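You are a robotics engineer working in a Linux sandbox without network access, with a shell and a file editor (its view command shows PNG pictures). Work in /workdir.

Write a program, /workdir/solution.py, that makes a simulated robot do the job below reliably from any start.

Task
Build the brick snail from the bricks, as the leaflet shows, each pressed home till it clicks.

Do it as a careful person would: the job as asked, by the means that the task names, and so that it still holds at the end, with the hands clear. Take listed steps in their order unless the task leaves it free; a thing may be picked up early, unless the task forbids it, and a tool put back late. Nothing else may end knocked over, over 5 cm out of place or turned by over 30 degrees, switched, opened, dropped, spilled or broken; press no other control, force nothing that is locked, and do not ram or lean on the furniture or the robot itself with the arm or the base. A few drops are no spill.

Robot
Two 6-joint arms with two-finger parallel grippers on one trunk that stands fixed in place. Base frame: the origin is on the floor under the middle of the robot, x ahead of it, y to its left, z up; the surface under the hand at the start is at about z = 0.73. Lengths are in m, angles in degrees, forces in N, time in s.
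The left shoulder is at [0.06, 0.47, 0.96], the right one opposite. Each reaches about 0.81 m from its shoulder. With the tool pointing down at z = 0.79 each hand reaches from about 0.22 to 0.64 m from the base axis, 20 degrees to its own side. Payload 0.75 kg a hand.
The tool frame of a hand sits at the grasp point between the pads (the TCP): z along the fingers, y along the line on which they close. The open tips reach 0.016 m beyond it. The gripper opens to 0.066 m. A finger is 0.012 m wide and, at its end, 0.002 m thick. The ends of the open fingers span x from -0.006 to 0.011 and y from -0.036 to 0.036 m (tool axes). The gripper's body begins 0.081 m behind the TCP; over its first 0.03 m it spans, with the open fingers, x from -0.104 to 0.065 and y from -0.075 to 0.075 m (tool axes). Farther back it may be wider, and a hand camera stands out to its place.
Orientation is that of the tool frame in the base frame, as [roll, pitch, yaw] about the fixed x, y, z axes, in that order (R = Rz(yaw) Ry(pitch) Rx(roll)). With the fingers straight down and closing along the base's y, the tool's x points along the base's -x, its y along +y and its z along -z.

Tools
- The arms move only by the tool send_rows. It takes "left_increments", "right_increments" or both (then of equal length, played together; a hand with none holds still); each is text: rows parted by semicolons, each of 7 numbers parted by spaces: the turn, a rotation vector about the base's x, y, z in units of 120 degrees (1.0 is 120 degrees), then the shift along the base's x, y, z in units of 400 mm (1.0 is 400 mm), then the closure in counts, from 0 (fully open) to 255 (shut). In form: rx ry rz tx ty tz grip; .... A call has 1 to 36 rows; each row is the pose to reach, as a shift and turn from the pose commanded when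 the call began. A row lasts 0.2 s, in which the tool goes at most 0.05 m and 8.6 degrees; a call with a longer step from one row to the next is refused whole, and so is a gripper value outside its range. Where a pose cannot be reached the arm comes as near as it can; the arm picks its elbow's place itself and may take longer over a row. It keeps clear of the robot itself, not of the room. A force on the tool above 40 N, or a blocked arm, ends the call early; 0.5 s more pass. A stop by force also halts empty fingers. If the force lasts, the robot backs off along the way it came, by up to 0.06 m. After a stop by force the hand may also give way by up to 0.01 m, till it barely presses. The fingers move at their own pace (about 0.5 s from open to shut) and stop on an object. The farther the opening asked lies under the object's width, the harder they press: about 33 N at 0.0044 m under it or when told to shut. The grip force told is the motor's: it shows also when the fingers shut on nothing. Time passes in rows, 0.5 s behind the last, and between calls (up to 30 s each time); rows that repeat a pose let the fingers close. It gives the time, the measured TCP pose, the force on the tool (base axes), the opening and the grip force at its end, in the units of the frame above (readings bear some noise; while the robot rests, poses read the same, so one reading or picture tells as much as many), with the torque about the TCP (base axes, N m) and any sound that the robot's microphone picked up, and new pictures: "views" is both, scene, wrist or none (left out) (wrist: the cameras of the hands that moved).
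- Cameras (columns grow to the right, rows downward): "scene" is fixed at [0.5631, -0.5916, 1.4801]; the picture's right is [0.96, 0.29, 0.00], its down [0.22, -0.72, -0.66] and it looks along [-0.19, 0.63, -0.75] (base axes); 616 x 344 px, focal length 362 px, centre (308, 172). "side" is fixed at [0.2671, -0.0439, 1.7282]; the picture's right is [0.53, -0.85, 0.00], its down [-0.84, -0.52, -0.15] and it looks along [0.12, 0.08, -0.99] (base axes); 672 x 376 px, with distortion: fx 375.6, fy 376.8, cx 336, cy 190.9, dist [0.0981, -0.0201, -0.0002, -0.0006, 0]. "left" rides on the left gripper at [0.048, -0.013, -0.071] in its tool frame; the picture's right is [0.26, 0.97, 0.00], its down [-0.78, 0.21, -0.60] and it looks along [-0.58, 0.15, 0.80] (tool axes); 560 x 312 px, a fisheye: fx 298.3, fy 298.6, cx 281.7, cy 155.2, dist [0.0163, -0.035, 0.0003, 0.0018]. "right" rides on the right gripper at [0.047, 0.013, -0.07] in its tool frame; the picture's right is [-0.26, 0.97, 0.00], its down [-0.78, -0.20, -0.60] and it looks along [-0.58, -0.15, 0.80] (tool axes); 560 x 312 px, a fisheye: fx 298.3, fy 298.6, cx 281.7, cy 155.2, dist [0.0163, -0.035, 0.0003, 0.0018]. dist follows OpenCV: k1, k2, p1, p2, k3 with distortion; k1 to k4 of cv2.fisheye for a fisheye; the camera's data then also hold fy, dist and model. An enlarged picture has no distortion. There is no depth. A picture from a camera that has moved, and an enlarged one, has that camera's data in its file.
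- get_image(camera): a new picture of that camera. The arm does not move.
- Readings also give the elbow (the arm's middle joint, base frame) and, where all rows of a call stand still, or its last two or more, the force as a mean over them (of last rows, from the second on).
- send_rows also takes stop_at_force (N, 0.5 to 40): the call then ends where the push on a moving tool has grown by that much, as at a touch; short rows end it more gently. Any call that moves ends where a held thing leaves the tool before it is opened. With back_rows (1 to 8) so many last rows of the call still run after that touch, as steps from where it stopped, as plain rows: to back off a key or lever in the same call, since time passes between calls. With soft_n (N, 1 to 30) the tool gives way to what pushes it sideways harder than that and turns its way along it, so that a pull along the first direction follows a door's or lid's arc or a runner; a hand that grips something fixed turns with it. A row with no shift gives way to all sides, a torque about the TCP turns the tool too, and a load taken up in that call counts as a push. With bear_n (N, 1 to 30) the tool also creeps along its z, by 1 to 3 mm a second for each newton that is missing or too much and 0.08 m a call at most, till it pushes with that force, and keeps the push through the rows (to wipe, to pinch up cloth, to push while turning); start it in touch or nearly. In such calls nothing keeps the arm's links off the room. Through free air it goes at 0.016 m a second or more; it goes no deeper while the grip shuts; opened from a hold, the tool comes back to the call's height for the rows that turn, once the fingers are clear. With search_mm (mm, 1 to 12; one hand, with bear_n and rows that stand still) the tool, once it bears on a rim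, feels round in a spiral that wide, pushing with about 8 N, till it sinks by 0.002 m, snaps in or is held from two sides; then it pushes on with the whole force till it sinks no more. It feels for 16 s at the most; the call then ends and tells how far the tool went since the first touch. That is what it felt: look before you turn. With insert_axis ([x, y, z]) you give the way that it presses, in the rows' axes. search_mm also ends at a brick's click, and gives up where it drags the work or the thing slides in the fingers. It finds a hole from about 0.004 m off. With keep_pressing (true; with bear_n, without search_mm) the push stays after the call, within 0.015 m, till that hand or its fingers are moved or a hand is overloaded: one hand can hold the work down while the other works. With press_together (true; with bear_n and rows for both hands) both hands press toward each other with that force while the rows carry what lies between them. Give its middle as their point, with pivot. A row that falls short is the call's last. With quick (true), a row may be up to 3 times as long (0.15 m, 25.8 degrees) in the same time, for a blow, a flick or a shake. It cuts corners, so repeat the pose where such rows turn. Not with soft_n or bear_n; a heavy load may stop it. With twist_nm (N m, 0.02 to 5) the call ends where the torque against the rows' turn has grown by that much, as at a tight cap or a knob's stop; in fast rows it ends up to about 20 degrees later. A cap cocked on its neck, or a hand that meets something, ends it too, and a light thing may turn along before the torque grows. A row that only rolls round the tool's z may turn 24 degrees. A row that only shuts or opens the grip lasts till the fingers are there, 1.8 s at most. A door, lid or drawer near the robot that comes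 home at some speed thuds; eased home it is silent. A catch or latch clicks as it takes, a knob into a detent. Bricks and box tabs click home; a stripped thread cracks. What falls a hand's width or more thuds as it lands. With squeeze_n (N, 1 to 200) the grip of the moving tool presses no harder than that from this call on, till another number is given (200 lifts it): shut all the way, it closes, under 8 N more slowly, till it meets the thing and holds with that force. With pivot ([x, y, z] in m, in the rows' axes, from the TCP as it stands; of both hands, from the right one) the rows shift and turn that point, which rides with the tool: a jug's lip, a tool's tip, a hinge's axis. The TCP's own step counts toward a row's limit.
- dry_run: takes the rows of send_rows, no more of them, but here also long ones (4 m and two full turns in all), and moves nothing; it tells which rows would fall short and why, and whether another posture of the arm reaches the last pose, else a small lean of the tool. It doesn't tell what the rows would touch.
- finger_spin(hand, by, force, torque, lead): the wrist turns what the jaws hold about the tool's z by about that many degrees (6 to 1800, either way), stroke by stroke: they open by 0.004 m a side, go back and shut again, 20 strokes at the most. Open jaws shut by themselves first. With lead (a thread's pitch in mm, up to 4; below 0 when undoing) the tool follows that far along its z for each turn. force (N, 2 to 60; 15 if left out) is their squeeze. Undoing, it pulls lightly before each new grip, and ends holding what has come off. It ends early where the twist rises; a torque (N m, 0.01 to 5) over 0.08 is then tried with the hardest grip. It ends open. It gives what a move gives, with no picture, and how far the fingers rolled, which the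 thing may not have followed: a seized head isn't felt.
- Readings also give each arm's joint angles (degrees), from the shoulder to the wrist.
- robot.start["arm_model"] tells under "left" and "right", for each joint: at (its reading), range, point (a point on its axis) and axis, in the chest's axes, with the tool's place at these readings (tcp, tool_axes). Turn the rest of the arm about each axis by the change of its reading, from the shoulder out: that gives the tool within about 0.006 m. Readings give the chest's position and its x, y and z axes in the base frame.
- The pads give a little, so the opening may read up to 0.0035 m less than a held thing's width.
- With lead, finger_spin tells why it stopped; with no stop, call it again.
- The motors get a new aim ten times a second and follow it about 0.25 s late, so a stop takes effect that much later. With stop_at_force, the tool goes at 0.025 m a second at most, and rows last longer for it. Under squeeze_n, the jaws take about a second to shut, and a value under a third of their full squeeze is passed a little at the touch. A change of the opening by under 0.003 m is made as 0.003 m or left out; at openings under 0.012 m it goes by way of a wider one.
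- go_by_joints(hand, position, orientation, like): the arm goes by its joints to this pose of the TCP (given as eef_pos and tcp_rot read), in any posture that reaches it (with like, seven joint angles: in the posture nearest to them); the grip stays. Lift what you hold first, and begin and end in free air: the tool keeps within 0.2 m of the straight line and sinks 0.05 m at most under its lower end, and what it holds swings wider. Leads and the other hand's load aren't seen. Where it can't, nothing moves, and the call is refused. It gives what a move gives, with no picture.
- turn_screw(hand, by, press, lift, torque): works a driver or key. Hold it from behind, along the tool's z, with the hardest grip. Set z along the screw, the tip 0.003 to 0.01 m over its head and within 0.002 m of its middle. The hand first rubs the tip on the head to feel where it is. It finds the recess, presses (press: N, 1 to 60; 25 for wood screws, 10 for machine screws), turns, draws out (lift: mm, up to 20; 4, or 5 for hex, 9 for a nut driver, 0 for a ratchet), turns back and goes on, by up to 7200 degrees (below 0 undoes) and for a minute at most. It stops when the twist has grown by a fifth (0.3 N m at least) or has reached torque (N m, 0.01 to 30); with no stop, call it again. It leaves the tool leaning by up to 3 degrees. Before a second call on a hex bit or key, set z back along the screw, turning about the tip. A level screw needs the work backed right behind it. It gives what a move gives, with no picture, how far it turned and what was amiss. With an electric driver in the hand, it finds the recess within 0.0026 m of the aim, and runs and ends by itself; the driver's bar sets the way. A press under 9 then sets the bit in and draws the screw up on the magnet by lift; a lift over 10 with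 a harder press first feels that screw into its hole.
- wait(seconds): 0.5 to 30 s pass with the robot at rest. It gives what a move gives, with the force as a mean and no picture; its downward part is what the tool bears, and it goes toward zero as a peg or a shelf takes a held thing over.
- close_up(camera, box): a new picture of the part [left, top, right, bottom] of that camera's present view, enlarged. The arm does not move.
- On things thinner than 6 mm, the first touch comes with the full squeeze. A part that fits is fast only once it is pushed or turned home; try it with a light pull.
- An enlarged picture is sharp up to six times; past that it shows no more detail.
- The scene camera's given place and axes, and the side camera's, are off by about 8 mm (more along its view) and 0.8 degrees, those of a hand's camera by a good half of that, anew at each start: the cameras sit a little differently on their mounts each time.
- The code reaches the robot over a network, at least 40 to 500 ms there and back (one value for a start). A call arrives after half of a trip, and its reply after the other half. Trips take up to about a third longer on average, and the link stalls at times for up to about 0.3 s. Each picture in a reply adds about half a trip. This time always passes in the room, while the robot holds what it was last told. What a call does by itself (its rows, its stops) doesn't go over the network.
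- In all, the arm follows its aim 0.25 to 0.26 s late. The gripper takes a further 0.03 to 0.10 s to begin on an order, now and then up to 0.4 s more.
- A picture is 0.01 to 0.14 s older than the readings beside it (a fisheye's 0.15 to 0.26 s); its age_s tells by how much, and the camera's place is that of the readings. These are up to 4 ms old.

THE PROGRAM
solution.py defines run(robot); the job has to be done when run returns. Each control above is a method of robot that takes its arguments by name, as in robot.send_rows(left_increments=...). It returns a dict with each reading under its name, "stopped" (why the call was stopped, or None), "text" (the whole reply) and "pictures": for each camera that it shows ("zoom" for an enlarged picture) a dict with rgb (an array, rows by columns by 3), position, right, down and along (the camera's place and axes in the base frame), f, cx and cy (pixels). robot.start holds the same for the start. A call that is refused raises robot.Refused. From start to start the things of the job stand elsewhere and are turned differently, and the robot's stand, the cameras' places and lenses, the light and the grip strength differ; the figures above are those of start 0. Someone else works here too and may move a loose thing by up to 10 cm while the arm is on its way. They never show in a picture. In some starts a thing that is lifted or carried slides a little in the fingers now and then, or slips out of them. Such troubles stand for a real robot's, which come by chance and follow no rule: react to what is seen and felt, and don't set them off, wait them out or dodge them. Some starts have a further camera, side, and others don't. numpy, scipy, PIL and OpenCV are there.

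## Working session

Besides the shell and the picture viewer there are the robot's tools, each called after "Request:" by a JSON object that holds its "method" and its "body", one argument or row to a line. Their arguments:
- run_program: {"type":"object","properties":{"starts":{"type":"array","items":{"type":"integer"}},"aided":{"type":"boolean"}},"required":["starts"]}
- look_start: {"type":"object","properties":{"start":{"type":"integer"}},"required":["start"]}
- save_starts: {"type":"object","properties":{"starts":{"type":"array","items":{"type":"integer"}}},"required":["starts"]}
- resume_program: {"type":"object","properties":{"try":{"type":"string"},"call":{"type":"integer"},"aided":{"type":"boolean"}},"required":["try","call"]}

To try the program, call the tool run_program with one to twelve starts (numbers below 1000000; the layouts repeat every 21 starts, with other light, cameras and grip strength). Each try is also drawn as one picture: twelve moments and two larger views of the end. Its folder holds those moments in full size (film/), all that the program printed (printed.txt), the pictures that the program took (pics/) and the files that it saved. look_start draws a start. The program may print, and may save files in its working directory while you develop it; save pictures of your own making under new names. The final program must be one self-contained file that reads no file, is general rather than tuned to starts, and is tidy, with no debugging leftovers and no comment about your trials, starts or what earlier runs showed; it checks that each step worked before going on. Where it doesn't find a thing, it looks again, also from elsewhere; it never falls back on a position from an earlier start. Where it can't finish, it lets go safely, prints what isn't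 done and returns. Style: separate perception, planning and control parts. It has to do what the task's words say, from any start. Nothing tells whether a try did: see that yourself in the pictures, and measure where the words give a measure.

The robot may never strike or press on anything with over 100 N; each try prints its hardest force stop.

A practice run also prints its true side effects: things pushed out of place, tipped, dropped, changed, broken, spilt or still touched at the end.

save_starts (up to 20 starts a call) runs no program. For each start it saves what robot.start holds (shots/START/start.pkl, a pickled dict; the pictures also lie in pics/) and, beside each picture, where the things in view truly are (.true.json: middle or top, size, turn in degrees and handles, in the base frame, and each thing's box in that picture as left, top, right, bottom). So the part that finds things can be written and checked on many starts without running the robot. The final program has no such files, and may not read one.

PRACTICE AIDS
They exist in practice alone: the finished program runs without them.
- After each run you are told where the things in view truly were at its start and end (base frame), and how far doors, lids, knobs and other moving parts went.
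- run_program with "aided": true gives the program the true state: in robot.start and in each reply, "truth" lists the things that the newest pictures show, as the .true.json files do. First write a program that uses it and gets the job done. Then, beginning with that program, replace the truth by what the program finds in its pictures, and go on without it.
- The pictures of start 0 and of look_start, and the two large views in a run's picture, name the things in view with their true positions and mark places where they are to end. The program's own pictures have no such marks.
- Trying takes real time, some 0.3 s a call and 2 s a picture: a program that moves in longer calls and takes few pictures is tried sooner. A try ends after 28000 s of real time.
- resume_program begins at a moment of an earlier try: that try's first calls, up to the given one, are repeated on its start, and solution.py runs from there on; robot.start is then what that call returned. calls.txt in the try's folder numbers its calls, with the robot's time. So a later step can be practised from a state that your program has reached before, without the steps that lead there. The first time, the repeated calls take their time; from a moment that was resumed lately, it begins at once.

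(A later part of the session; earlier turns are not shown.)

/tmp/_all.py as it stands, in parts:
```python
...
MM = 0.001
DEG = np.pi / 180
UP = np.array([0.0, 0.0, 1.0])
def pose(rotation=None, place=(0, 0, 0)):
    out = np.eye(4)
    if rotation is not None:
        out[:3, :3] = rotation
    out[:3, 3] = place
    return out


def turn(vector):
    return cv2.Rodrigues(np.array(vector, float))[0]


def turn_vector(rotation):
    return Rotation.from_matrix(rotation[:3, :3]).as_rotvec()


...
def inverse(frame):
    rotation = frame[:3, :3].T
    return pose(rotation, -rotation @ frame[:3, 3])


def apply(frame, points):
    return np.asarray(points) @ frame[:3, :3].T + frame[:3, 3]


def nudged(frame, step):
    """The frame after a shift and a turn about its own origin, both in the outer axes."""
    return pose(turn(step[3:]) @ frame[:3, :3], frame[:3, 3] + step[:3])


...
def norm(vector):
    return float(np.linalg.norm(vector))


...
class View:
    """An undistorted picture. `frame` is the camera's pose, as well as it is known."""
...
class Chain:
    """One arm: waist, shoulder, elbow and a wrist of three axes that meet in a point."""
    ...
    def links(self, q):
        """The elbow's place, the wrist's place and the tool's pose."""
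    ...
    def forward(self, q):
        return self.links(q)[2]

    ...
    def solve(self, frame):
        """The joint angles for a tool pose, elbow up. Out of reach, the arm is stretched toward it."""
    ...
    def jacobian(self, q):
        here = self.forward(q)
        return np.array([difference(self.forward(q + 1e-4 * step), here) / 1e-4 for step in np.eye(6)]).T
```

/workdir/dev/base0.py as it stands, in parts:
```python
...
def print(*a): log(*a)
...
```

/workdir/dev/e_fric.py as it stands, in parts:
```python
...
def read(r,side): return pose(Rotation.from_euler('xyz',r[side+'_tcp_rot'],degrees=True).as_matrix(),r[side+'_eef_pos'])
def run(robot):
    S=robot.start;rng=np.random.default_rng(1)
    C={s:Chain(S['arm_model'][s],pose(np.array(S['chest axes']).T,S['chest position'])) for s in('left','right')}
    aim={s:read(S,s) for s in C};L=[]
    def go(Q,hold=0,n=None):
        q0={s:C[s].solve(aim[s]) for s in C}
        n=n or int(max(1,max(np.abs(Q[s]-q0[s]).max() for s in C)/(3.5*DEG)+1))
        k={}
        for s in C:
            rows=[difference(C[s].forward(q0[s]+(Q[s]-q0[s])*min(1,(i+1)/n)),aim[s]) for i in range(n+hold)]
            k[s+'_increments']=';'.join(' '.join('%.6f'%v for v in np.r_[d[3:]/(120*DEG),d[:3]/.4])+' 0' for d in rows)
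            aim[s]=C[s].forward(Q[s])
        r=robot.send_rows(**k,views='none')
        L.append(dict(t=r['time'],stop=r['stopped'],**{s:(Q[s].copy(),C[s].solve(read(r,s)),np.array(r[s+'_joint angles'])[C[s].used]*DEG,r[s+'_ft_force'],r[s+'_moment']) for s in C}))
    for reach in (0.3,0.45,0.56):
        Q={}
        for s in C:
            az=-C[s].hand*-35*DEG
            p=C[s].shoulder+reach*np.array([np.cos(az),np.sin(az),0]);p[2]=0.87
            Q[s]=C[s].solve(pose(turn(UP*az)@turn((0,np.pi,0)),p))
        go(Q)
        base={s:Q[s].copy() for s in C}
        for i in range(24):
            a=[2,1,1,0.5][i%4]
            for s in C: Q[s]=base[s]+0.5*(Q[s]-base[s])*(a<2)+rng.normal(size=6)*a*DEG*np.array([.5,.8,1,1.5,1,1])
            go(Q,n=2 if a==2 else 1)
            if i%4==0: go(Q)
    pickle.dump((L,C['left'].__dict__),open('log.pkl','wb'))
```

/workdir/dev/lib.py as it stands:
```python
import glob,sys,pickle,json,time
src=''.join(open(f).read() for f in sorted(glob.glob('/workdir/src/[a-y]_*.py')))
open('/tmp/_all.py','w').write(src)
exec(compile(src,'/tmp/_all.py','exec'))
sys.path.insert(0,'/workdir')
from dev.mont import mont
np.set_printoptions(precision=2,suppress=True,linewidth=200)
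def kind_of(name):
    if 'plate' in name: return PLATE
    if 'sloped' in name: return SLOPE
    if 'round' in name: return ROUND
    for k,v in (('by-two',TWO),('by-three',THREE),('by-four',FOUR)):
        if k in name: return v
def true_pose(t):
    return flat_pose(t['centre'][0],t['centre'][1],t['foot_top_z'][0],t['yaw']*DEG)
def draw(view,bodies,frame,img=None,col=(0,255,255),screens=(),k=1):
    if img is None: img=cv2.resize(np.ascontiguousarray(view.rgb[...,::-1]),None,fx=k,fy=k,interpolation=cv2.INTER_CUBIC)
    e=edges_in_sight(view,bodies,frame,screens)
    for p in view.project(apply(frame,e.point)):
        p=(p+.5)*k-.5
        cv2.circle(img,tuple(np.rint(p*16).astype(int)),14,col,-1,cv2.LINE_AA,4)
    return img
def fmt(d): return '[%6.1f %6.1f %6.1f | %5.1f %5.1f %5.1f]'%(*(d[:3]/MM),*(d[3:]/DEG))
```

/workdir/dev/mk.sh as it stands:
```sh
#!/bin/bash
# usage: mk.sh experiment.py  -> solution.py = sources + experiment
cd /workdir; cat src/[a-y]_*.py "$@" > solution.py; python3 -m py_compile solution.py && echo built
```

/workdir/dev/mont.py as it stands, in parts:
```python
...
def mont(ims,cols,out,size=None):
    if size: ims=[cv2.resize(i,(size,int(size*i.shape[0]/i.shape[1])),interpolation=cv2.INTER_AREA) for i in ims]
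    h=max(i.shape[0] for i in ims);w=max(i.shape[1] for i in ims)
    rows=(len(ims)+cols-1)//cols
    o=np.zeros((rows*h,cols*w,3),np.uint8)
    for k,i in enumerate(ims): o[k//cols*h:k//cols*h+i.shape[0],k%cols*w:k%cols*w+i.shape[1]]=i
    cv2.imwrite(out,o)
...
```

View /tmp/a.png

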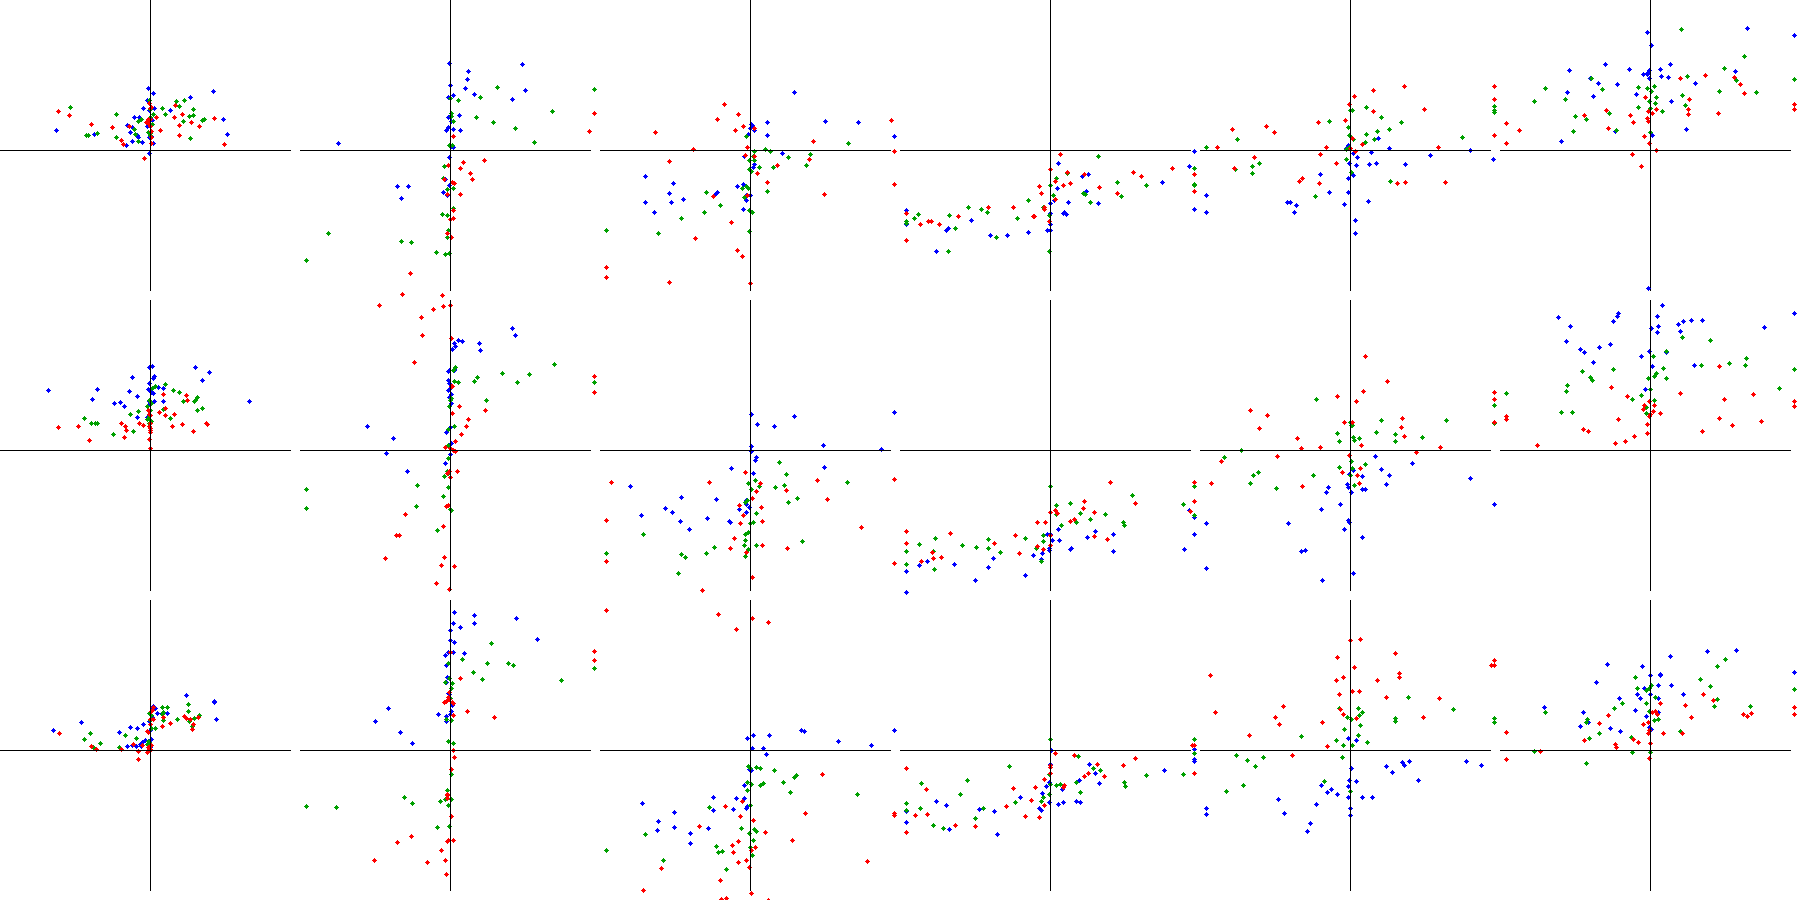

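```bash
cd /workdir; cat > /tmp/t4.py <<'EOF'
exec(open('/workdir/dev/lib.py').read())
from scipy.optimize import least_squares
img=np.full((3*300,6*300,3),255,np.uint8)
for si,st in enumerate((8,3,13)):
    L,_=pickle.load(open(f'/workdir/runs/007_start{st}/log.pkl','rb'))
    S=pickle.load(open(f'/workdir/shots/{st}/start.pkl','rb'))
    for s in('left','right'):
        c=Chain(S['arm_model'][s],pose(np.array(S['chest axes']).T,S['chest position']))
        T0=pose(Rotation.from_euler('xyz',S[s+'_tcp_rot'],degrees=True).as_matrix(),S[s+'_eef_pos'])
        A=[c.forward(l[s][0]) for l in L];M=np.array([l[s][1] for l in L])/DEG
        d=np.diff(M,axis=0);seg=np.arange(1,len(L))//31
        def err(x):
            R=turn(x[3:6]*DEG)
            return (np.array([c.solve(pose(a[:3,:3]@T0[:3,:3].T@R@T0[:3,:3],a[:3,3]+x[:3]*MM)) for a in A])/DEG-M)[1:]
        lev=np.array([norm(c.links(m*DEG)[1][:2]-c.shoulder[:2]) for m in M[1:]])
        def res(x):
            e=err(x);band=np.tile(x[6:12],(len(e),1));band[:,1]+=x[14]*(lev-.45)
            e[:,1]-=x[12]*lev;e[:,2]-=x[13]
            return np.r_[((e-band*np.sign(d))[(abs(d)>.2)&(abs(d)<5)]),x[:3]*.01]
        r=least_squares(res,np.zeros(15),diff_step=None,x_scale=1,loss='soft_l1',f_scale=.2,max_nfev=8)
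        print(st,s,'off',r.x[:6],'band',r.x[6:12],'sag',r.x[12:],'rms',r.fun.std().round(3),'start rot',turn_vector(turn((0,np.pi,0))@T0[:3,:3].T)/DEG)
        e=err(r.x);e[:,1]-=r.x[12]*lev;e[:,2]-=r.x[13]
        if st==13 and s=='right':
            for i in range(31,50): print(d[i],e[i])
        for j in range(6):
            for a,b,g in zip(d[:,j],e[:,j],seg):
                if s=='right': cv2.circle(img,(int(j*300+150+np.clip(a,-2.4,2.4)*60),int(si*300+150-b*90)),2,[(255,0,0),(0,160,0),(0,0,255)][g],-1)
            cv2.line(img,(j*300+150,si*300),(j*300+150,si*300+290),(0,0,0));cv2.line(img,(j*300,si*300+150),(j*300+290,si*300+150),(0,0,0))
cv2.imwrite('/tmp/a.png',img)
EOF
python3 /tmp/t4.py 2>/dev/null
```

```text
8 left off [-2.3   1.24  3.62 -1.17  0.4  -0.06] band [0.14 0.64 0.35 0.17 0.24 0.1 ] sag [-0.51 -0.11 -0.04] rms 0.316 start rot [-1.  -0.4  0.2]
8 right off [ 0.19 -0.06  3.15  0.52 -0.34  0.09] band [0.09 0.73 0.31 0.19 0.19 0.14] sag [-2.02 -0.21  0.69] rms 0.254 start rot [ 0.5 -0.6 -0.1]
3 left off [ 3.46 -2.58 11.6  -0.86 -1.36  0.05] band [0.09 0.68 0.36 0.16 0.11 0.13] sag [-2.68 -0.93  2.07] rms 0.242 start rot [-0.7 -0.5  0.3]
3 right off [ 0.51 -0.1   7.15  0.86 -0.8  -0.05] band [0.09 0.68 0.31 0.18 0.2  0.12] sag [-2.19 -0.47  0.6 ] rms 0.23 start rot [ 0.6 -0.6 -0.3]
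13 left off [-1.2   0.54  8.19 -0.95 -0.52 -0.01] band [0.09 0.85 0.37 0.19 0.17 0.11] sag [-2.81 -0.15  0.73] rms 0.197 start rot [-0.7 -0.6  0.3]
13 right off [ 0.45 -0.18  7.57  0.4  -0.98  0.03] band [0.14 0.77 0.39 0.19 0.21 0.18] sag [-2.39 -0.31  1.35] rms 0.194 start rot [ 0.3 -0.7 -0.1]
[ 0.21  0.54 -1.74  1.61  3.52 -0.6 ] [ 0.17  0.69 -0.29  0.14  0.21  0.07]
[-0.02 -0.   -0.02  0.11  0.02 -0.06] [ 0.18  0.7  -0.28  0.03  0.19  0.13]
[ 0.63  0.    0.41  0.51 -1.57  1.26] [ 0.21  0.47  0.45 -0.08 -0.35  0.63]
[-0.99  0.63  0.12 -1.78 -1.71 -0.46] [-0.04  0.83  0.51 -0.43 -0.31  0.07]
[ 0.22  0.03  0.55 -1.24 -0.18  0.08] [ 0.24  0.21  0.33 -0.31  0.29 -0.13]
[-0.94 -0.21  0.17  2.23  0.29 -1.75] [-0.2  -0.95  0.43  0.19 -0.05 -0.03]
[-0.02 -0.01 -0.02 -0.    0.03 -0.02] [-0.18 -0.94  0.45  0.19 -0.08 -0.01]
[ 0.64 -0.15  0.74 -1.95  0.16  0.02] [ 0.26 -0.68  0.33 -0.37  0.25  0.23]
[ 0.65 -0.62  0.02  0.84  1.73 -0.29] [ 0.07 -0.7   0.22  0.24  0.36 -0.48]
[-0.04 -0.06  0.07  0.73 -0.42  0.84] [-0.17  0.22 -0.23  0.23 -0.49  0.36]
[ 0.45  1.06 -0.52 -2.14 -1.9  -1.92] [ 0.08  0.83 -0.45  0.14 -0.21 -0.55]
[ 0.01 -0.03  0.04  0.01 -0.12  0.01] [ 0.07  0.85 -0.5   0.14 -0.1  -0.55]
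[-0.41  0.97 -1.44  1.26  0.61  1.12] [-0.08  0.86 -0.51  0.06  0.39  0.47]
[-0.51  0.02  0.78 -1.38  0.76  1.  ] [-0.2   0.54  0.43  0.11  0.17  0.24]
[0.22 0.02 0.22 0.47 0.17 0.51] [ 0.1  -0.67  0.31  0.38  0.12 -0.24]
[-0.83 -2.46 -0.56 -1.49  0.76  2.8 ] [-0.14 -0.69 -0.49 -0.1   0.17  0.25]
[-0.01 -0.07  0.01 -0.   -0.04 -0.01] [-0.13 -0.62 -0.51 -0.09  0.21  0.26]
[ 0.75  0.05 -0.05  0.18 -1.43 -1.  ] [ 0.12 -0.01  0.17  0.05 -0.24 -0.34]
[ 0.82  0.2   0.01  1.24 -0.13 -1.04] [ 0.15  0.91  0.04  0.09 -0.25 -0.12]
```

```bash
cd /workdir; python3 - <<'EOF'
s=open('dev/e_fric.py').read()
i=s.index("    for reach in")
s=s[:i]+'''    Q={}
    for s in C:
        az=-C[s].hand*-35*DEG
        p=C[s].shoulder+0.45*np.array([np.cos(az),np.sin(az),0]);p[2]=0.87
        Q[s]=C[s].solve(pose(turn(UP*az)@turn((0,np.pi,0)),p))
    go(Q)
    for sg,n in((1,30),(-1,40),(1,40)):
        for i in range(n):
            Q['right']=Q['right']+sg*DEG*np.array([.04,.07,-.07,.07,.07,.07])
            Q['left']=Q['left']+sg*DEG*np.array([.04,0,0,0,0,.07])
            go(Q)
    for i in range(15): go(Q)
    pickle.dump((L,C['left'].__dict__),open('log.pkl','wb'))
'''
open('dev/e_fric2.py','w').write(s)
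EOF
dev/mk.sh dev/e_fric2.py
cat > dev/plot.py <<'EOF'
import cv2,numpy as np
def plot(panels,out,cols=3,W=600,H=330):
    rows=(len(panels)+cols-1)//cols;img=np.full((rows*H,cols*W,3),255,np.uint8)
    for k,(title,series) in enumerate(panels):
        ox,oy=k%cols*W,k//cols*H
        S=[(np.arange(len(s)),np.array(s,float)) if not isinstance(s,tuple) else (np.array(s[0],float),np.array(s[1],float)) for s in series]
        x0,x1=min(s[0].min() for s in S),max(s[0].max() for s in S);y0,y1=min(s[1].min() for s in S),max(s[1].max() for s in S)
        cv2.rectangle(img,(ox+10,oy+25),(ox+W-10,oy+H-10),(200,200,200))
        cv2.putText(img,'%s y %.2f..%.2f x %.2f..%.2f'%(title,y0,y1,x0,x1),(ox+10,oy+18),0,.5,(0,0,0))
        for (x,y),c,raw in zip(S,[(255,0,0),(0,0,255),(0,160,0),(0,0,0),(255,0,255),(0,170,220)]*3,series):
            p=np.c_[ox+10+(x-x0)/(x1-x0+1e-9)*(W-20),oy+H-10-(y-y0)/(y1-y0+1e-9)*(H-35)].astype(np.int32)
            if not isinstance(raw,tuple): cv2.polylines(img,[p],False,c,1,cv2.LINE_AA)
            for a in p: cv2.circle(img,tuple(a),2 if isinstance(raw,tuple) else 1,c,-1)
    cv2.imwrite(out,img)
EOF
echo "from dev.plot import plot" >> dev/lib.py
```

```text
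built
```

Request:
{"method": "run_program", "body": {
  "starts": [13],
  "aided": true
}}

```text
start 13: the program ran to its end; ended at 116 s after 126 calls; force stops 0; side effects: none; picture: runs/008_start13/film.png
truly, at the start (base frame, m): green base plate middle [0.399, -0.145, 0.735], turned -93.0 degrees; yellow two-by-two sloped brick middle [0.264, -0.388, 0.742], turned -143.0 degrees; yellow two-by-four brick middle [0.274, -0.081, 0.742], turned 0.0 degrees; yellow two-by-four brick middle [0.539, -0.142, 0.742], turned 9.0 degrees; red two-by-three brick middle [0.56, 0.038, 0.742], turned 8.0 degrees; white two-by-three brick middle [0.281, -0.311, 0.742], turned 68.0 degrees; yellow two-by-two brick middle [0.403, 0.11, 0.742], turned 152.0 degrees; white two-by-two brick middle [0.291, 0.021, 0.742], turned -76.0 degrees; blue two-by-four brick middle [0.468, -0.311, 0.742], turned 155.0 degrees; red two-by-two sloped brick middle [0.307, -0.21, 0.742], turned -134.0 degrees; white two-by-two brick middle [0.324, -0.434, 0.742], turned -74.0 degrees; red two-by-two sloped brick middle [0.38, 0.247, 0.742], turned -12.0 degrees; yellow two-by-three brick middle [0.432, 0.005, 0.742], turned 28.0 degrees; black round brick middle [0.55, 0.13, 0.742], turned 123.0 degrees; black round brick middle [0.307, 0.11, 0.742], turned 18.0 degrees; sticker middle [0.431, 0.325, 0.805], turned -90.0 degrees
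truly, at the end (base frame, m): green base plate middle [0.399, -0.145, 0.735], turned -93.0 degrees; yellow two-by-two sloped brick middle [0.264, -0.388, 0.742], turned -143.0 degrees; yellow two-by-four brick middle [0.274, -0.081, 0.742], turned 0.0 degrees; yellow two-by-four brick middle [0.539, -0.142, 0.742], turned 9.0 degrees; red two-by-three brick middle [0.56, 0.038, 0.742], turned 8.0 degrees; white two-by-three brick middle [0.281, -0.311, 0.742], turned 68.0 degrees; yellow two-by-two brick middle [0.403, 0.11, 0.742], turned 152.0 degrees; white two-by-two brick middle [0.291, 0.021, 0.742], turned -76.0 degrees; blue two-by-four brick middle [0.468, -0.311, 0.742], turned 155.0 degrees; red two-by-two sloped brick middle [0.307, -0.21, 0.742], turned -134.0 degrees; white two-by-two brick middle [0.324, -0.434, 0.742], turned -74.0 degrees; red two-by-two sloped brick middle [0.38, 0.247, 0.742], turned -12.0 degrees; yellow two-by-three brick middle [0.432, 0.005, 0.742], turned 28.0 degrees; black round brick middle [0.55, 0.13, 0.742], turned 123.0 degrees; black round brick middle [0.307, 0.11, 0.742], turned 18.0 degrees; sticker middle [0.431, 0.325, 0.805], turned -90.0 degrees
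```

```bash
cd /workdir; cat > /tmp/t5.py <<'EOF'
exec(open('/workdir/dev/lib.py').read())
L,_=pickle.load(open(f'/workdir/runs/008_start13/log.pkl','rb'))
P=[]
for s,js in(('right',range(6)),('left',(0,1,5))):
    for j in js: P.append((s+str(j),[[l[s][k][j]/DEG for l in L] for k in range(3)]))
plot(P,'/tmp/a.png')
EOF
python3 /tmp/t5.py
```

```text
(no output)
```

View /tmp/a.png

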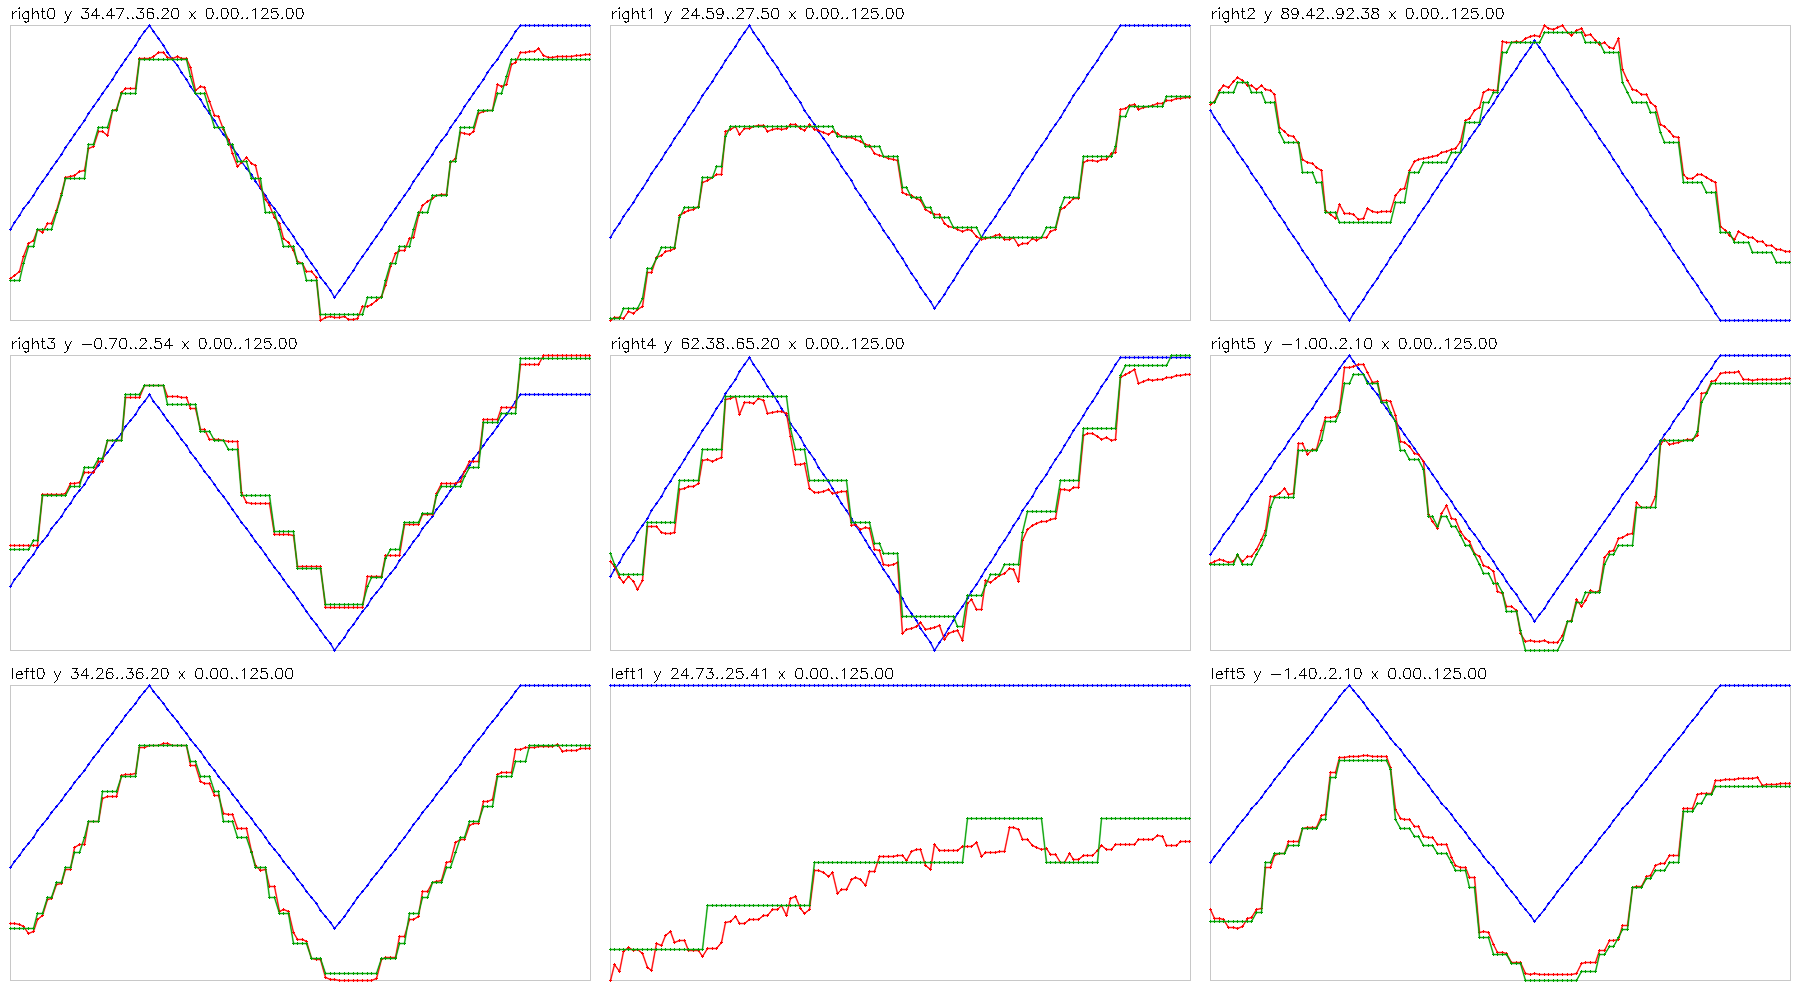

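```bash
cd /workdir; cat > /tmp/t5.py <<'EOF'
exec(open('/workdir/dev/lib.py').read())
L,cd=pickle.load(open(f'/workdir/runs/008_start13/log.pkl','rb'))
S=pickle.load(open(f'/workdir/shots/13/start.pkl','rb'))
P=[]
for s,js in(('right',range(6)),('left',(0,1,5))):
    c=Chain(S['arm_model'][s],pose(np.array(S['chest axes']).T,S['chest position']))
    tau=np.array([c.jacobian(l[s][1]).T@np.r_[l[s][3],l[s][4]] for l in L])
    for j in js:
        e=np.array([(l[s][0][j]-l[s][1][j])/DEG for l in L]);k=np.polyfit(e,tau[:,j],1)
        print(s,j,'kp Nm/rad',-k[0]/DEG,np.corrcoef(e,tau[:,j])[0,1])
        P.append((s+str(j),[e-e.mean(),(tau[:,j]-tau[:,j].mean())/k[0]]))
plot(P,'/tmp/a.png')
EOF
python3 /tmp/t5.py
```

```text
right 0 kp Nm/rad 4.497669552514003 -0.03917870017323873
right 1 kp Nm/rad 9.358325430204184 -0.2524044801203419
right 2 kp Nm/rad 175.48416619388064 -0.8345667787772139
right 3 kp Nm/rad 15.005054592642443 -0.43041748746259345
right 4 kp Nm/rad -134.7659282325011 0.6142382483085879
right 5 kp Nm/rad 2.672402401480569 -0.2934635919717125
left 0 kp Nm/rad 13.518469592150272 -0.17917603444628485
left 1 kp Nm/rad 71.32253625117868 -0.40471117892192765
left 5 kp Nm/rad 1.860046654817654 -0.399085112593907
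```

View /tmp/a.png

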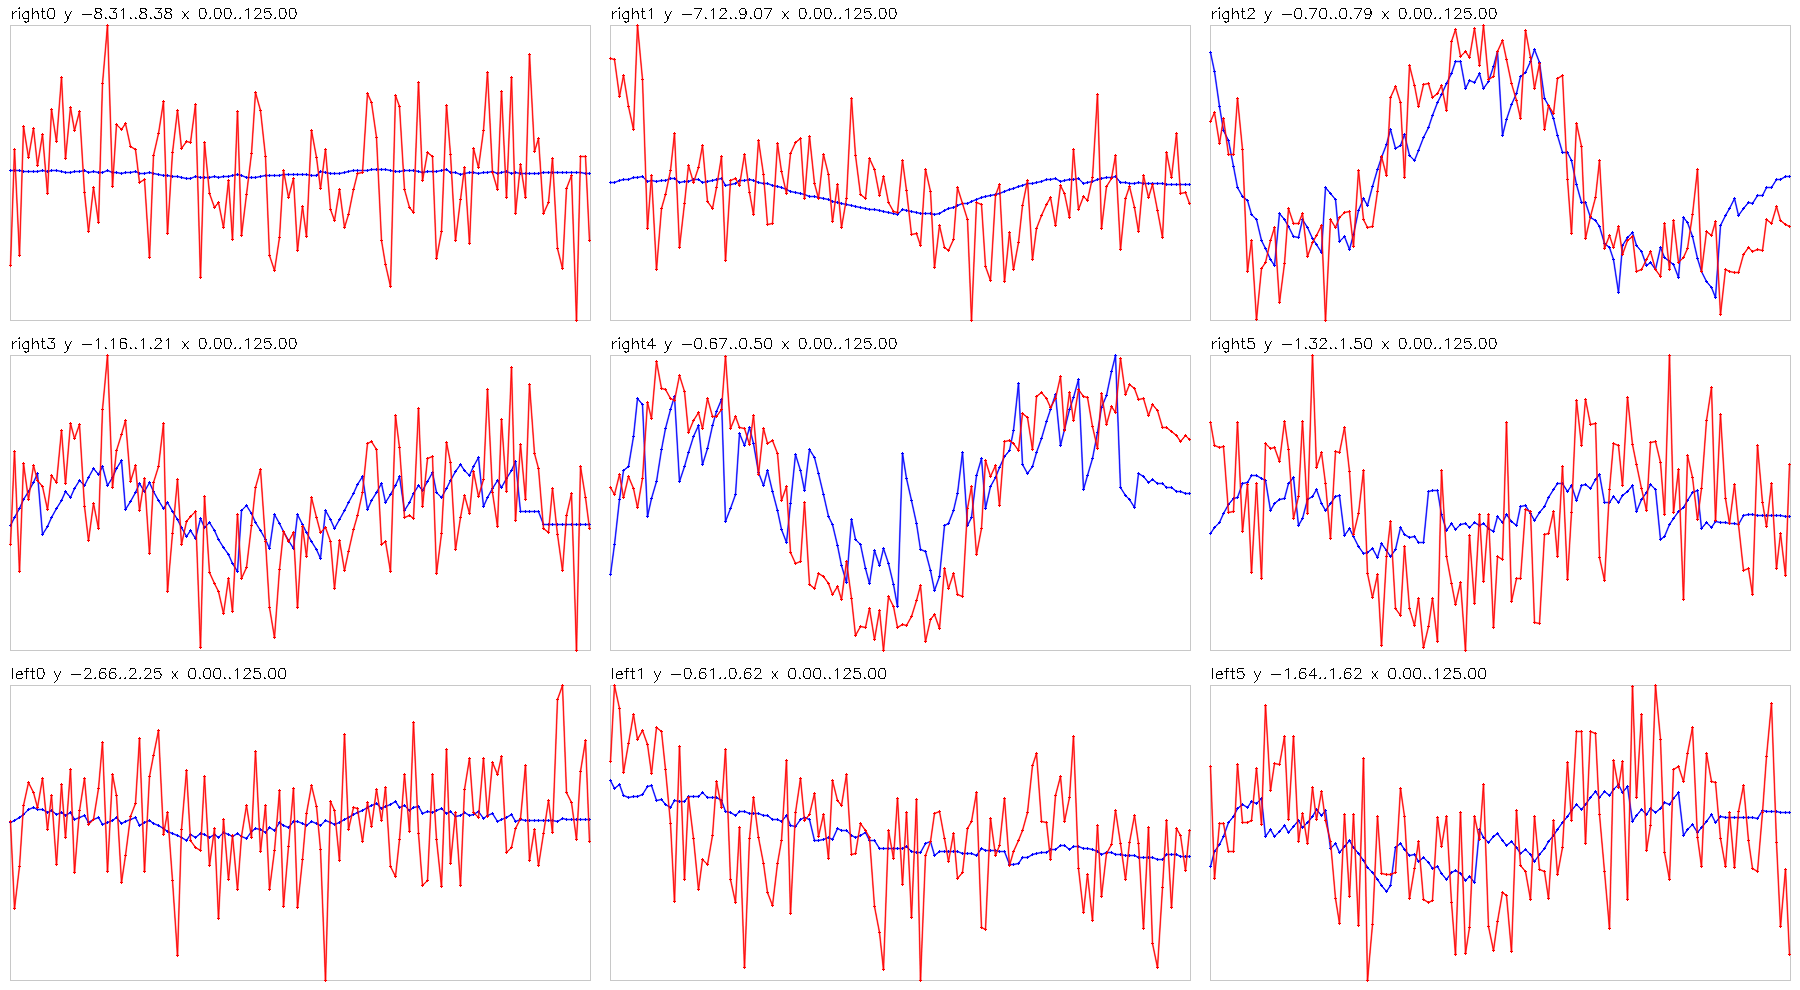

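```bash
cd /workdir; cat > /tmp/t6.py <<'EOF'
exec(open('/workdir/dev/lib.py').read())
from scipy.optimize import least_squares
def proj(p,P):
    r=np.hypot(P[:,0],P[:,1]);th=np.arctan2(r,P[:,2]);k=p['dist'];td=th*(1+k[0]*th**2+k[1]*th**4+k[2]*th**6+k[3]*th**8)
    return np.c_[p['f']*td*P[:,0]/r+p['cx'],p['fy']*td*P[:,1]/r+p['cy']]
for s in range(20):
    S=pickle.load(open(f'/workdir/shots/{s}/start.pkl','rb'));o=''
    for side in('left','right'):
        p=S['pictures'][side];v=View(p)
        T=pose(Rotation.from_euler('xyz',S[side+'_tcp_rot'],degrees=True).as_matrix(),S[side+'_eef_pos'])
        mount=inverse(T)@v.frame
        th=[t for t in json.load(open(f'/workdir/shots/{s}/pics/000_{side}.true.json'))['things'] if 'brick' in t['name'] and 'leaf' not in t['name'] and min(t['box'])>1 and t['box'][2]<558 and t['box'][3]<310]
        def res(x):
            C=inverse(nudged(T,np.r_[x[:3]*MM,x[3:]*DEG])@mount);r=[]
            for t in th:
                k=kind_of(t['name']);u=proj(p,apply(C@true_pose(t),k.point));r+=list(np.r_[u.min(0),u.max(0)]-t['box'])
            return np.r_[r,x[:3]*.05]
        r=least_squares(res,np.zeros(6),loss='cauchy',f_scale=3);r=least_squares(res,r.x,loss='cauchy',f_scale=1)
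        o+=' %s n%2d %s med %.1f'%(side[0],len(th),fmt(np.r_[r.x[:3]*MM,r.x[3:]*DEG]),np.median(abs(r.fun)))
    print('%2d'%s,o,mount[:3,3]*1000,p['f'],p['rgb'].shape[:2],S['pictures']['scene']['rgb'].shape[:2],S['pictures']['scene']['f'],S['pictures']['scene'].get('model'))
EOF
python3 /tmp/t6.py
```

```text
Traceback (most recent call last):
  File "/tmp/t6.py", line 12, in <module>
    th=[t for t in json.load(open(f'/workdir/shots/{s}/pics/000_{side}.true.json'))['things'] if 'brick' in t['name'] and 'leaf' not in t['name'] and min(t['box'])>1 and t['box'][2]<558 and t['box'][3]<310]
                                                                                                                                                          ~^^^^^^^
KeyError: 'box'
```

```bash
cd /workdir; sed -i "s/and min(t\['box'\])>1/and 'box' in t and min(t['box'])>1/" /tmp/t6.py; python3 /tmp/t6.py
```

```text
 0  l n 9 [  -4.3  -15.0   -1.1 |  -2.0  -0.4   5.5] med 0.5 r n10 [  -3.8    5.6   13.3 |   3.0   1.4  -4.2] med 0.7 [ 48.04  12.81 -70.23] 298.3 (312, 560) (344, 616) 362.0 None
 1  l n11 [   1.1   -9.2   -2.1 |  -1.2   0.9  -0.1] med 0.5 r n 7 [   0.2   14.2   10.3 |  -2.1   1.4   3.1] med 0.4 [ 47.87  13.39 -70.83] 298.3 (312, 560) (344, 616) 405.2 None
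 2  l n11 [  -4.8  -10.2   -4.7 |  -1.4  -1.0  -0.7] med 0.6 r n 3 [  -4.9    7.8  -11.3 |   2.5  -1.8   0.8] med 0.4 [ 48.8   13.32 -71.04] 298.3 (312, 560) (344, 616) 426.5 None
 3  l n 7 [  -6.2   -4.5    5.2 |  -0.3  -0.6   1.4] med 1.1 r n 6 [  -5.6   -8.5   -2.4 |  -1.3  -1.2  -1.1] med 0.4 [ 47.28  12.1  -71.04] 298.3 (312, 560) (344, 616) 472.6 None
 4  l n 7 [  -8.3   -3.9   -6.5 |   0.8  -1.5   1.0] med 0.5 r n10 [   0.7    9.2    0.5 |   0.0   2.2   0.5] med 0.5 [ 47.25  13.05 -71.18] 298.3 (312, 560) (344, 616) 339.1 None
 5  l n 5 [   1.6   -6.8   -1.3 |  -1.3  -1.9   4.0] med 0.3 r n 5 [  -2.1  -15.3    6.1 |   2.9   4.0  -0.0] med 0.4 [ 47.08  12.6  -71.15] 298.3 (312, 560) (344, 616) 453.5 None
 6  l n 4 [  -5.0   -2.1  -22.8 |  -0.3  -3.7  -0.3] med 0.4 r n 4 [  -0.1   -5.2  -14.5 |   1.2   1.2   0.2] med 0.4 [ 48.85  11.89 -70.93] 298.3 (312, 560) (344, 616) 408.5 None
 7  l n 8 [  -6.3  -10.1   -0.2 |  -1.5  -0.2  -2.6] med 0.4 r n 6 [  -8.2    1.0    5.2 |   0.0  -0.8   0.8] med 0.4 [ 49.07  12.6  -71.13] 298.3 (312, 560) (344, 616) 472.6 None
 8  l n 6 [  -1.7   -9.8   -3.5 |  -1.7  -0.5  -2.0] med 0.3 r n 2 [   7.5   -1.7   -3.6 |   0.2   1.4   1.2] med 0.2 [ 48.42  13.36 -71.42] 298.3 (312, 560) (344, 616) 456.2 None
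 9  l n 4 [   1.6    0.8   -8.7 |  -1.3  -1.6   1.0] med 0.4 r n 7 [  -7.0   12.2  -12.1 |  -0.5  -3.3   2.9] med 0.6 [ 47.49  13.47 -70.9 ] 298.3 (312, 560) (344, 616) 331.9 None
10  l n10 [  -0.1    5.9    1.8 |   3.7  -0.4  -0.2] med 0.6 r n 7 [  -1.6    6.8    1.1 |   1.7  -0.9  -5.6] med 0.4 [ 48.9   12.13 -70.92] 298.3 (312, 560) (344, 616) 441.6 None
11  l n 4 [  -3.7    3.1  -12.4 |   1.8  -1.3  -1.3] med 0.2 r n 5 [  -1.0   -2.0   -1.5 |   0.9   2.0  -0.5] med 0.2 [ 47.6   12.4  -71.29] 298.3 (312, 560) (344, 616) 472.6 None
12  l n 3 [   1.6   -2.7   -3.7 |  -0.8   0.3  -3.0] med 0.1 r n 6 [  -1.3   -3.5    3.2 |   2.6   2.5   2.2] med 0.3 [ 49.35  12.69 -70.73] 298.3 (312, 560) (344, 616) 472.6 None
13  l n 5 [   1.8    6.3   -6.3 |  -0.4  -2.0  -1.9] med 0.3 r n 1 [   1.5    5.0  -56.8 |   2.8  -1.0  -0.9] med 0.1 [ 47.15  12.91 -71.  ] 298.3 (312, 560) (344, 616) 382.6 None
14  l n 4 [  -1.4   -5.7    3.6 |   2.8  -2.9   3.2] med 0.4 r n 6 [  -3.9    0.7   -3.1 |  -1.5  -2.3   0.1] med 0.5 [ 47.79  13.6  -71.07] 298.3 (312, 560) (344, 616) 405.7 None
15  l n 3 [ -69.5    1.4  -44.2 |   0.7 -22.3   0.0] med 0.4 r n10 [  -0.5    4.5   -2.0 |  -1.8  -2.8  -2.5] med 0.5 [ 48.05  11.7  -70.91] 298.3 (312, 560) (344, 616) 373.5 None
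16  l n10 [   0.2   -7.1   -2.3 |  -0.3   3.3   1.7] med 0.5 r n 3 [   3.5    0.0   -8.0 |   1.1  -0.6   0.5] med 0.2 [ 48.15  12.19 -70.9 ] 298.3 (312, 560) (344, 616) 428.3 None
17  l n 4 [   1.3    0.5  -13.9 |  -0.1  -1.0   1.8] med 0.3 r n 3 [   8.0    8.6    8.1 |  -3.4   0.4   0.9] med 0.4 [ 49.02  13.23 -70.85] 298.3 (312, 560) (344, 616) 472.6 None
18  l n10 [  -1.0   -5.8   -9.9 |   0.8  -4.7  -2.1] med 0.5 r n 4 [   3.4    2.6   -6.6 |  -3.0  -1.7  -0.8] med 0.3 [ 48.87  13.29 -70.96] 298.3 (312, 560) (344, 616) 424.7 None
19  l n 5 [  -6.3   -0.1   -2.7 |  -1.8   2.7   2.9] med 0.2 r n 4 [  -4.4   -8.8   -5.6 |   2.0   0.7  -1.6] med 0.3 [ 47.68  12.3  -71.04] 298.3 (312, 560) (344, 616) 434.7 None
```

```bash
cd /workdir; cat > dev/e_fing.py <<'EOF'
import pickle
def run(robot):
    L=[]
    for g in (0,64,128,190,255):
        t=time0=robot.send_rows(left_increments='0 0 0 0 0 0 %d;0 0 0 0 0 0 %d'%(g,g),right_increments='0 0 0 0 0 0 %d;0 0 0 0 0 0 %d'%(g,g),views='none')
        for s in('left','right'):
            r=robot.close_up(camera=s,box=[80,0,480,222])
            L.append(dict(side=s,g=g,pic=r['pictures']['zoom'],r={k:v for k,v in t.items() if k not in('pictures','truth')}))
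    pickle.dump(L,open('log.pkl','wb'))
EOF
dev/mk.sh dev/e_fing.py
```

```text
built
```

Request:
{"method": "run_program", "body": {
  "starts": [3],
  "aided": true
}}

```text
start 3: the program ran to its end; ended at 11 s after 15 calls; force stops 0; side effects: none; picture: runs/009_start3/film.png
truly, at the start (base frame, m): green base plate middle [0.522, 0.095, 0.735], turned -103.0 degrees; yellow two-by-two sloped brick middle [0.446, -0.209, 0.742], turned 150.0 degrees; yellow two-by-four brick middle [0.305, 0.237, 0.742], turned -2.0 degrees; yellow two-by-four brick middle [0.288, -0.066, 0.742], turned -57.0 degrees; red two-by-three brick middle [0.312, 0.176, 0.742], turned -71.0 degrees; white two-by-three brick middle [0.261, -0.212, 0.742], turned 31.0 degrees; yellow two-by-two brick middle [0.612, 0.256, 0.742], turned -157.0 degrees; white two-by-two brick middle [0.443, 0.289, 0.742], turned 110.0 degrees; blue two-by-four brick middle [0.364, -0.168, 0.742], turned -161.0 degrees; red two-by-two sloped brick middle [0.507, -0.285, 0.742], turned 68.0 degrees; white two-by-two brick middle [0.404, -0.066, 0.742], turned -26.0 degrees; red two-by-two sloped brick middle [0.309, 0.293, 0.742], turned -166.0 degrees; yellow two-by-three brick middle [0.4, 0.073, 0.742], turned -169.0 degrees; black round brick middle [0.361, 0.01, 0.742], turned -18.0 degrees; black round brick middle [0.26, 0.317, 0.742], turned 56.0 degrees; sticker middle [0.431, 0.475, 0.805], turned -90.0 degrees
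truly, at the end (base frame, m): green base plate middle [0.522, 0.095, 0.735], turned -103.0 degrees; yellow two-by-two sloped brick middle [0.446, -0.209, 0.742], turned 150.0 degrees; yellow two-by-four brick middle [0.305, 0.237, 0.742], turned -2.0 degrees; yellow two-by-four brick middle [0.288, -0.066, 0.742], turned -57.0 degrees; red two-by-three brick middle [0.312, 0.176, 0.742], turned -71.0 degrees; white two-by-three brick middle [0.261, -0.212, 0.742], turned 31.0 degrees; yellow two-by-two brick middle [0.612, 0.256, 0.742], turned -157.0 degrees; white two-by-two brick middle [0.443, 0.289, 0.742], turned 110.0 degrees; blue two-by-four brick middle [0.364, -0.168, 0.742], turned -161.0 degrees; red two-by-two sloped brick middle [0.507, -0.285, 0.742], turned 68.0 degrees; white two-by-two brick middle [0.404, -0.066, 0.742], turned -26.0 degrees; red two-by-two sloped brick middle [0.309, 0.293, 0.742], turned -166.0 degrees; yellow two-by-three brick middle [0.4, 0.073, 0.742], turned -169.0 degrees; black round brick middle [0.361, 0.01, 0.742], turned -18.0 degrees; black round brick middle [0.26, 0.317, 0.742], turned 56.0 degrees; sticker middle [0.431, 0.475, 0.805], turned -90.0 degrees
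```

```bash
cd /workdir; python3 -c "
exec(open('dev/lib.py').read())
L=pickle.load(open('runs/009_start3/log.pkl','rb'))
print([(l['g'],l['r'][l['side']+'_gripper_width']) for l in L], {k:v for k,v in L[0]['pic'].items() if k in('f','cx','cy')})
mont([(255*(L[i]['pic']['rgb'][...,::-1]/255.)**.55).astype(np.uint8) for i in (1,5,9,0,4,8)],3,'/tmp/a.png')
"
```

```text
[(0, 0.066), (0, 0.066), (64, 0.0488), (64, 0.0488), (128, 0.033), (128, 0.033), (190, 0.0172), (190, 0.0172), (255, 0.0), (255, 0.0)] {'f': 309.1, 'cx': 283.4, 'cy': 346.9}
```

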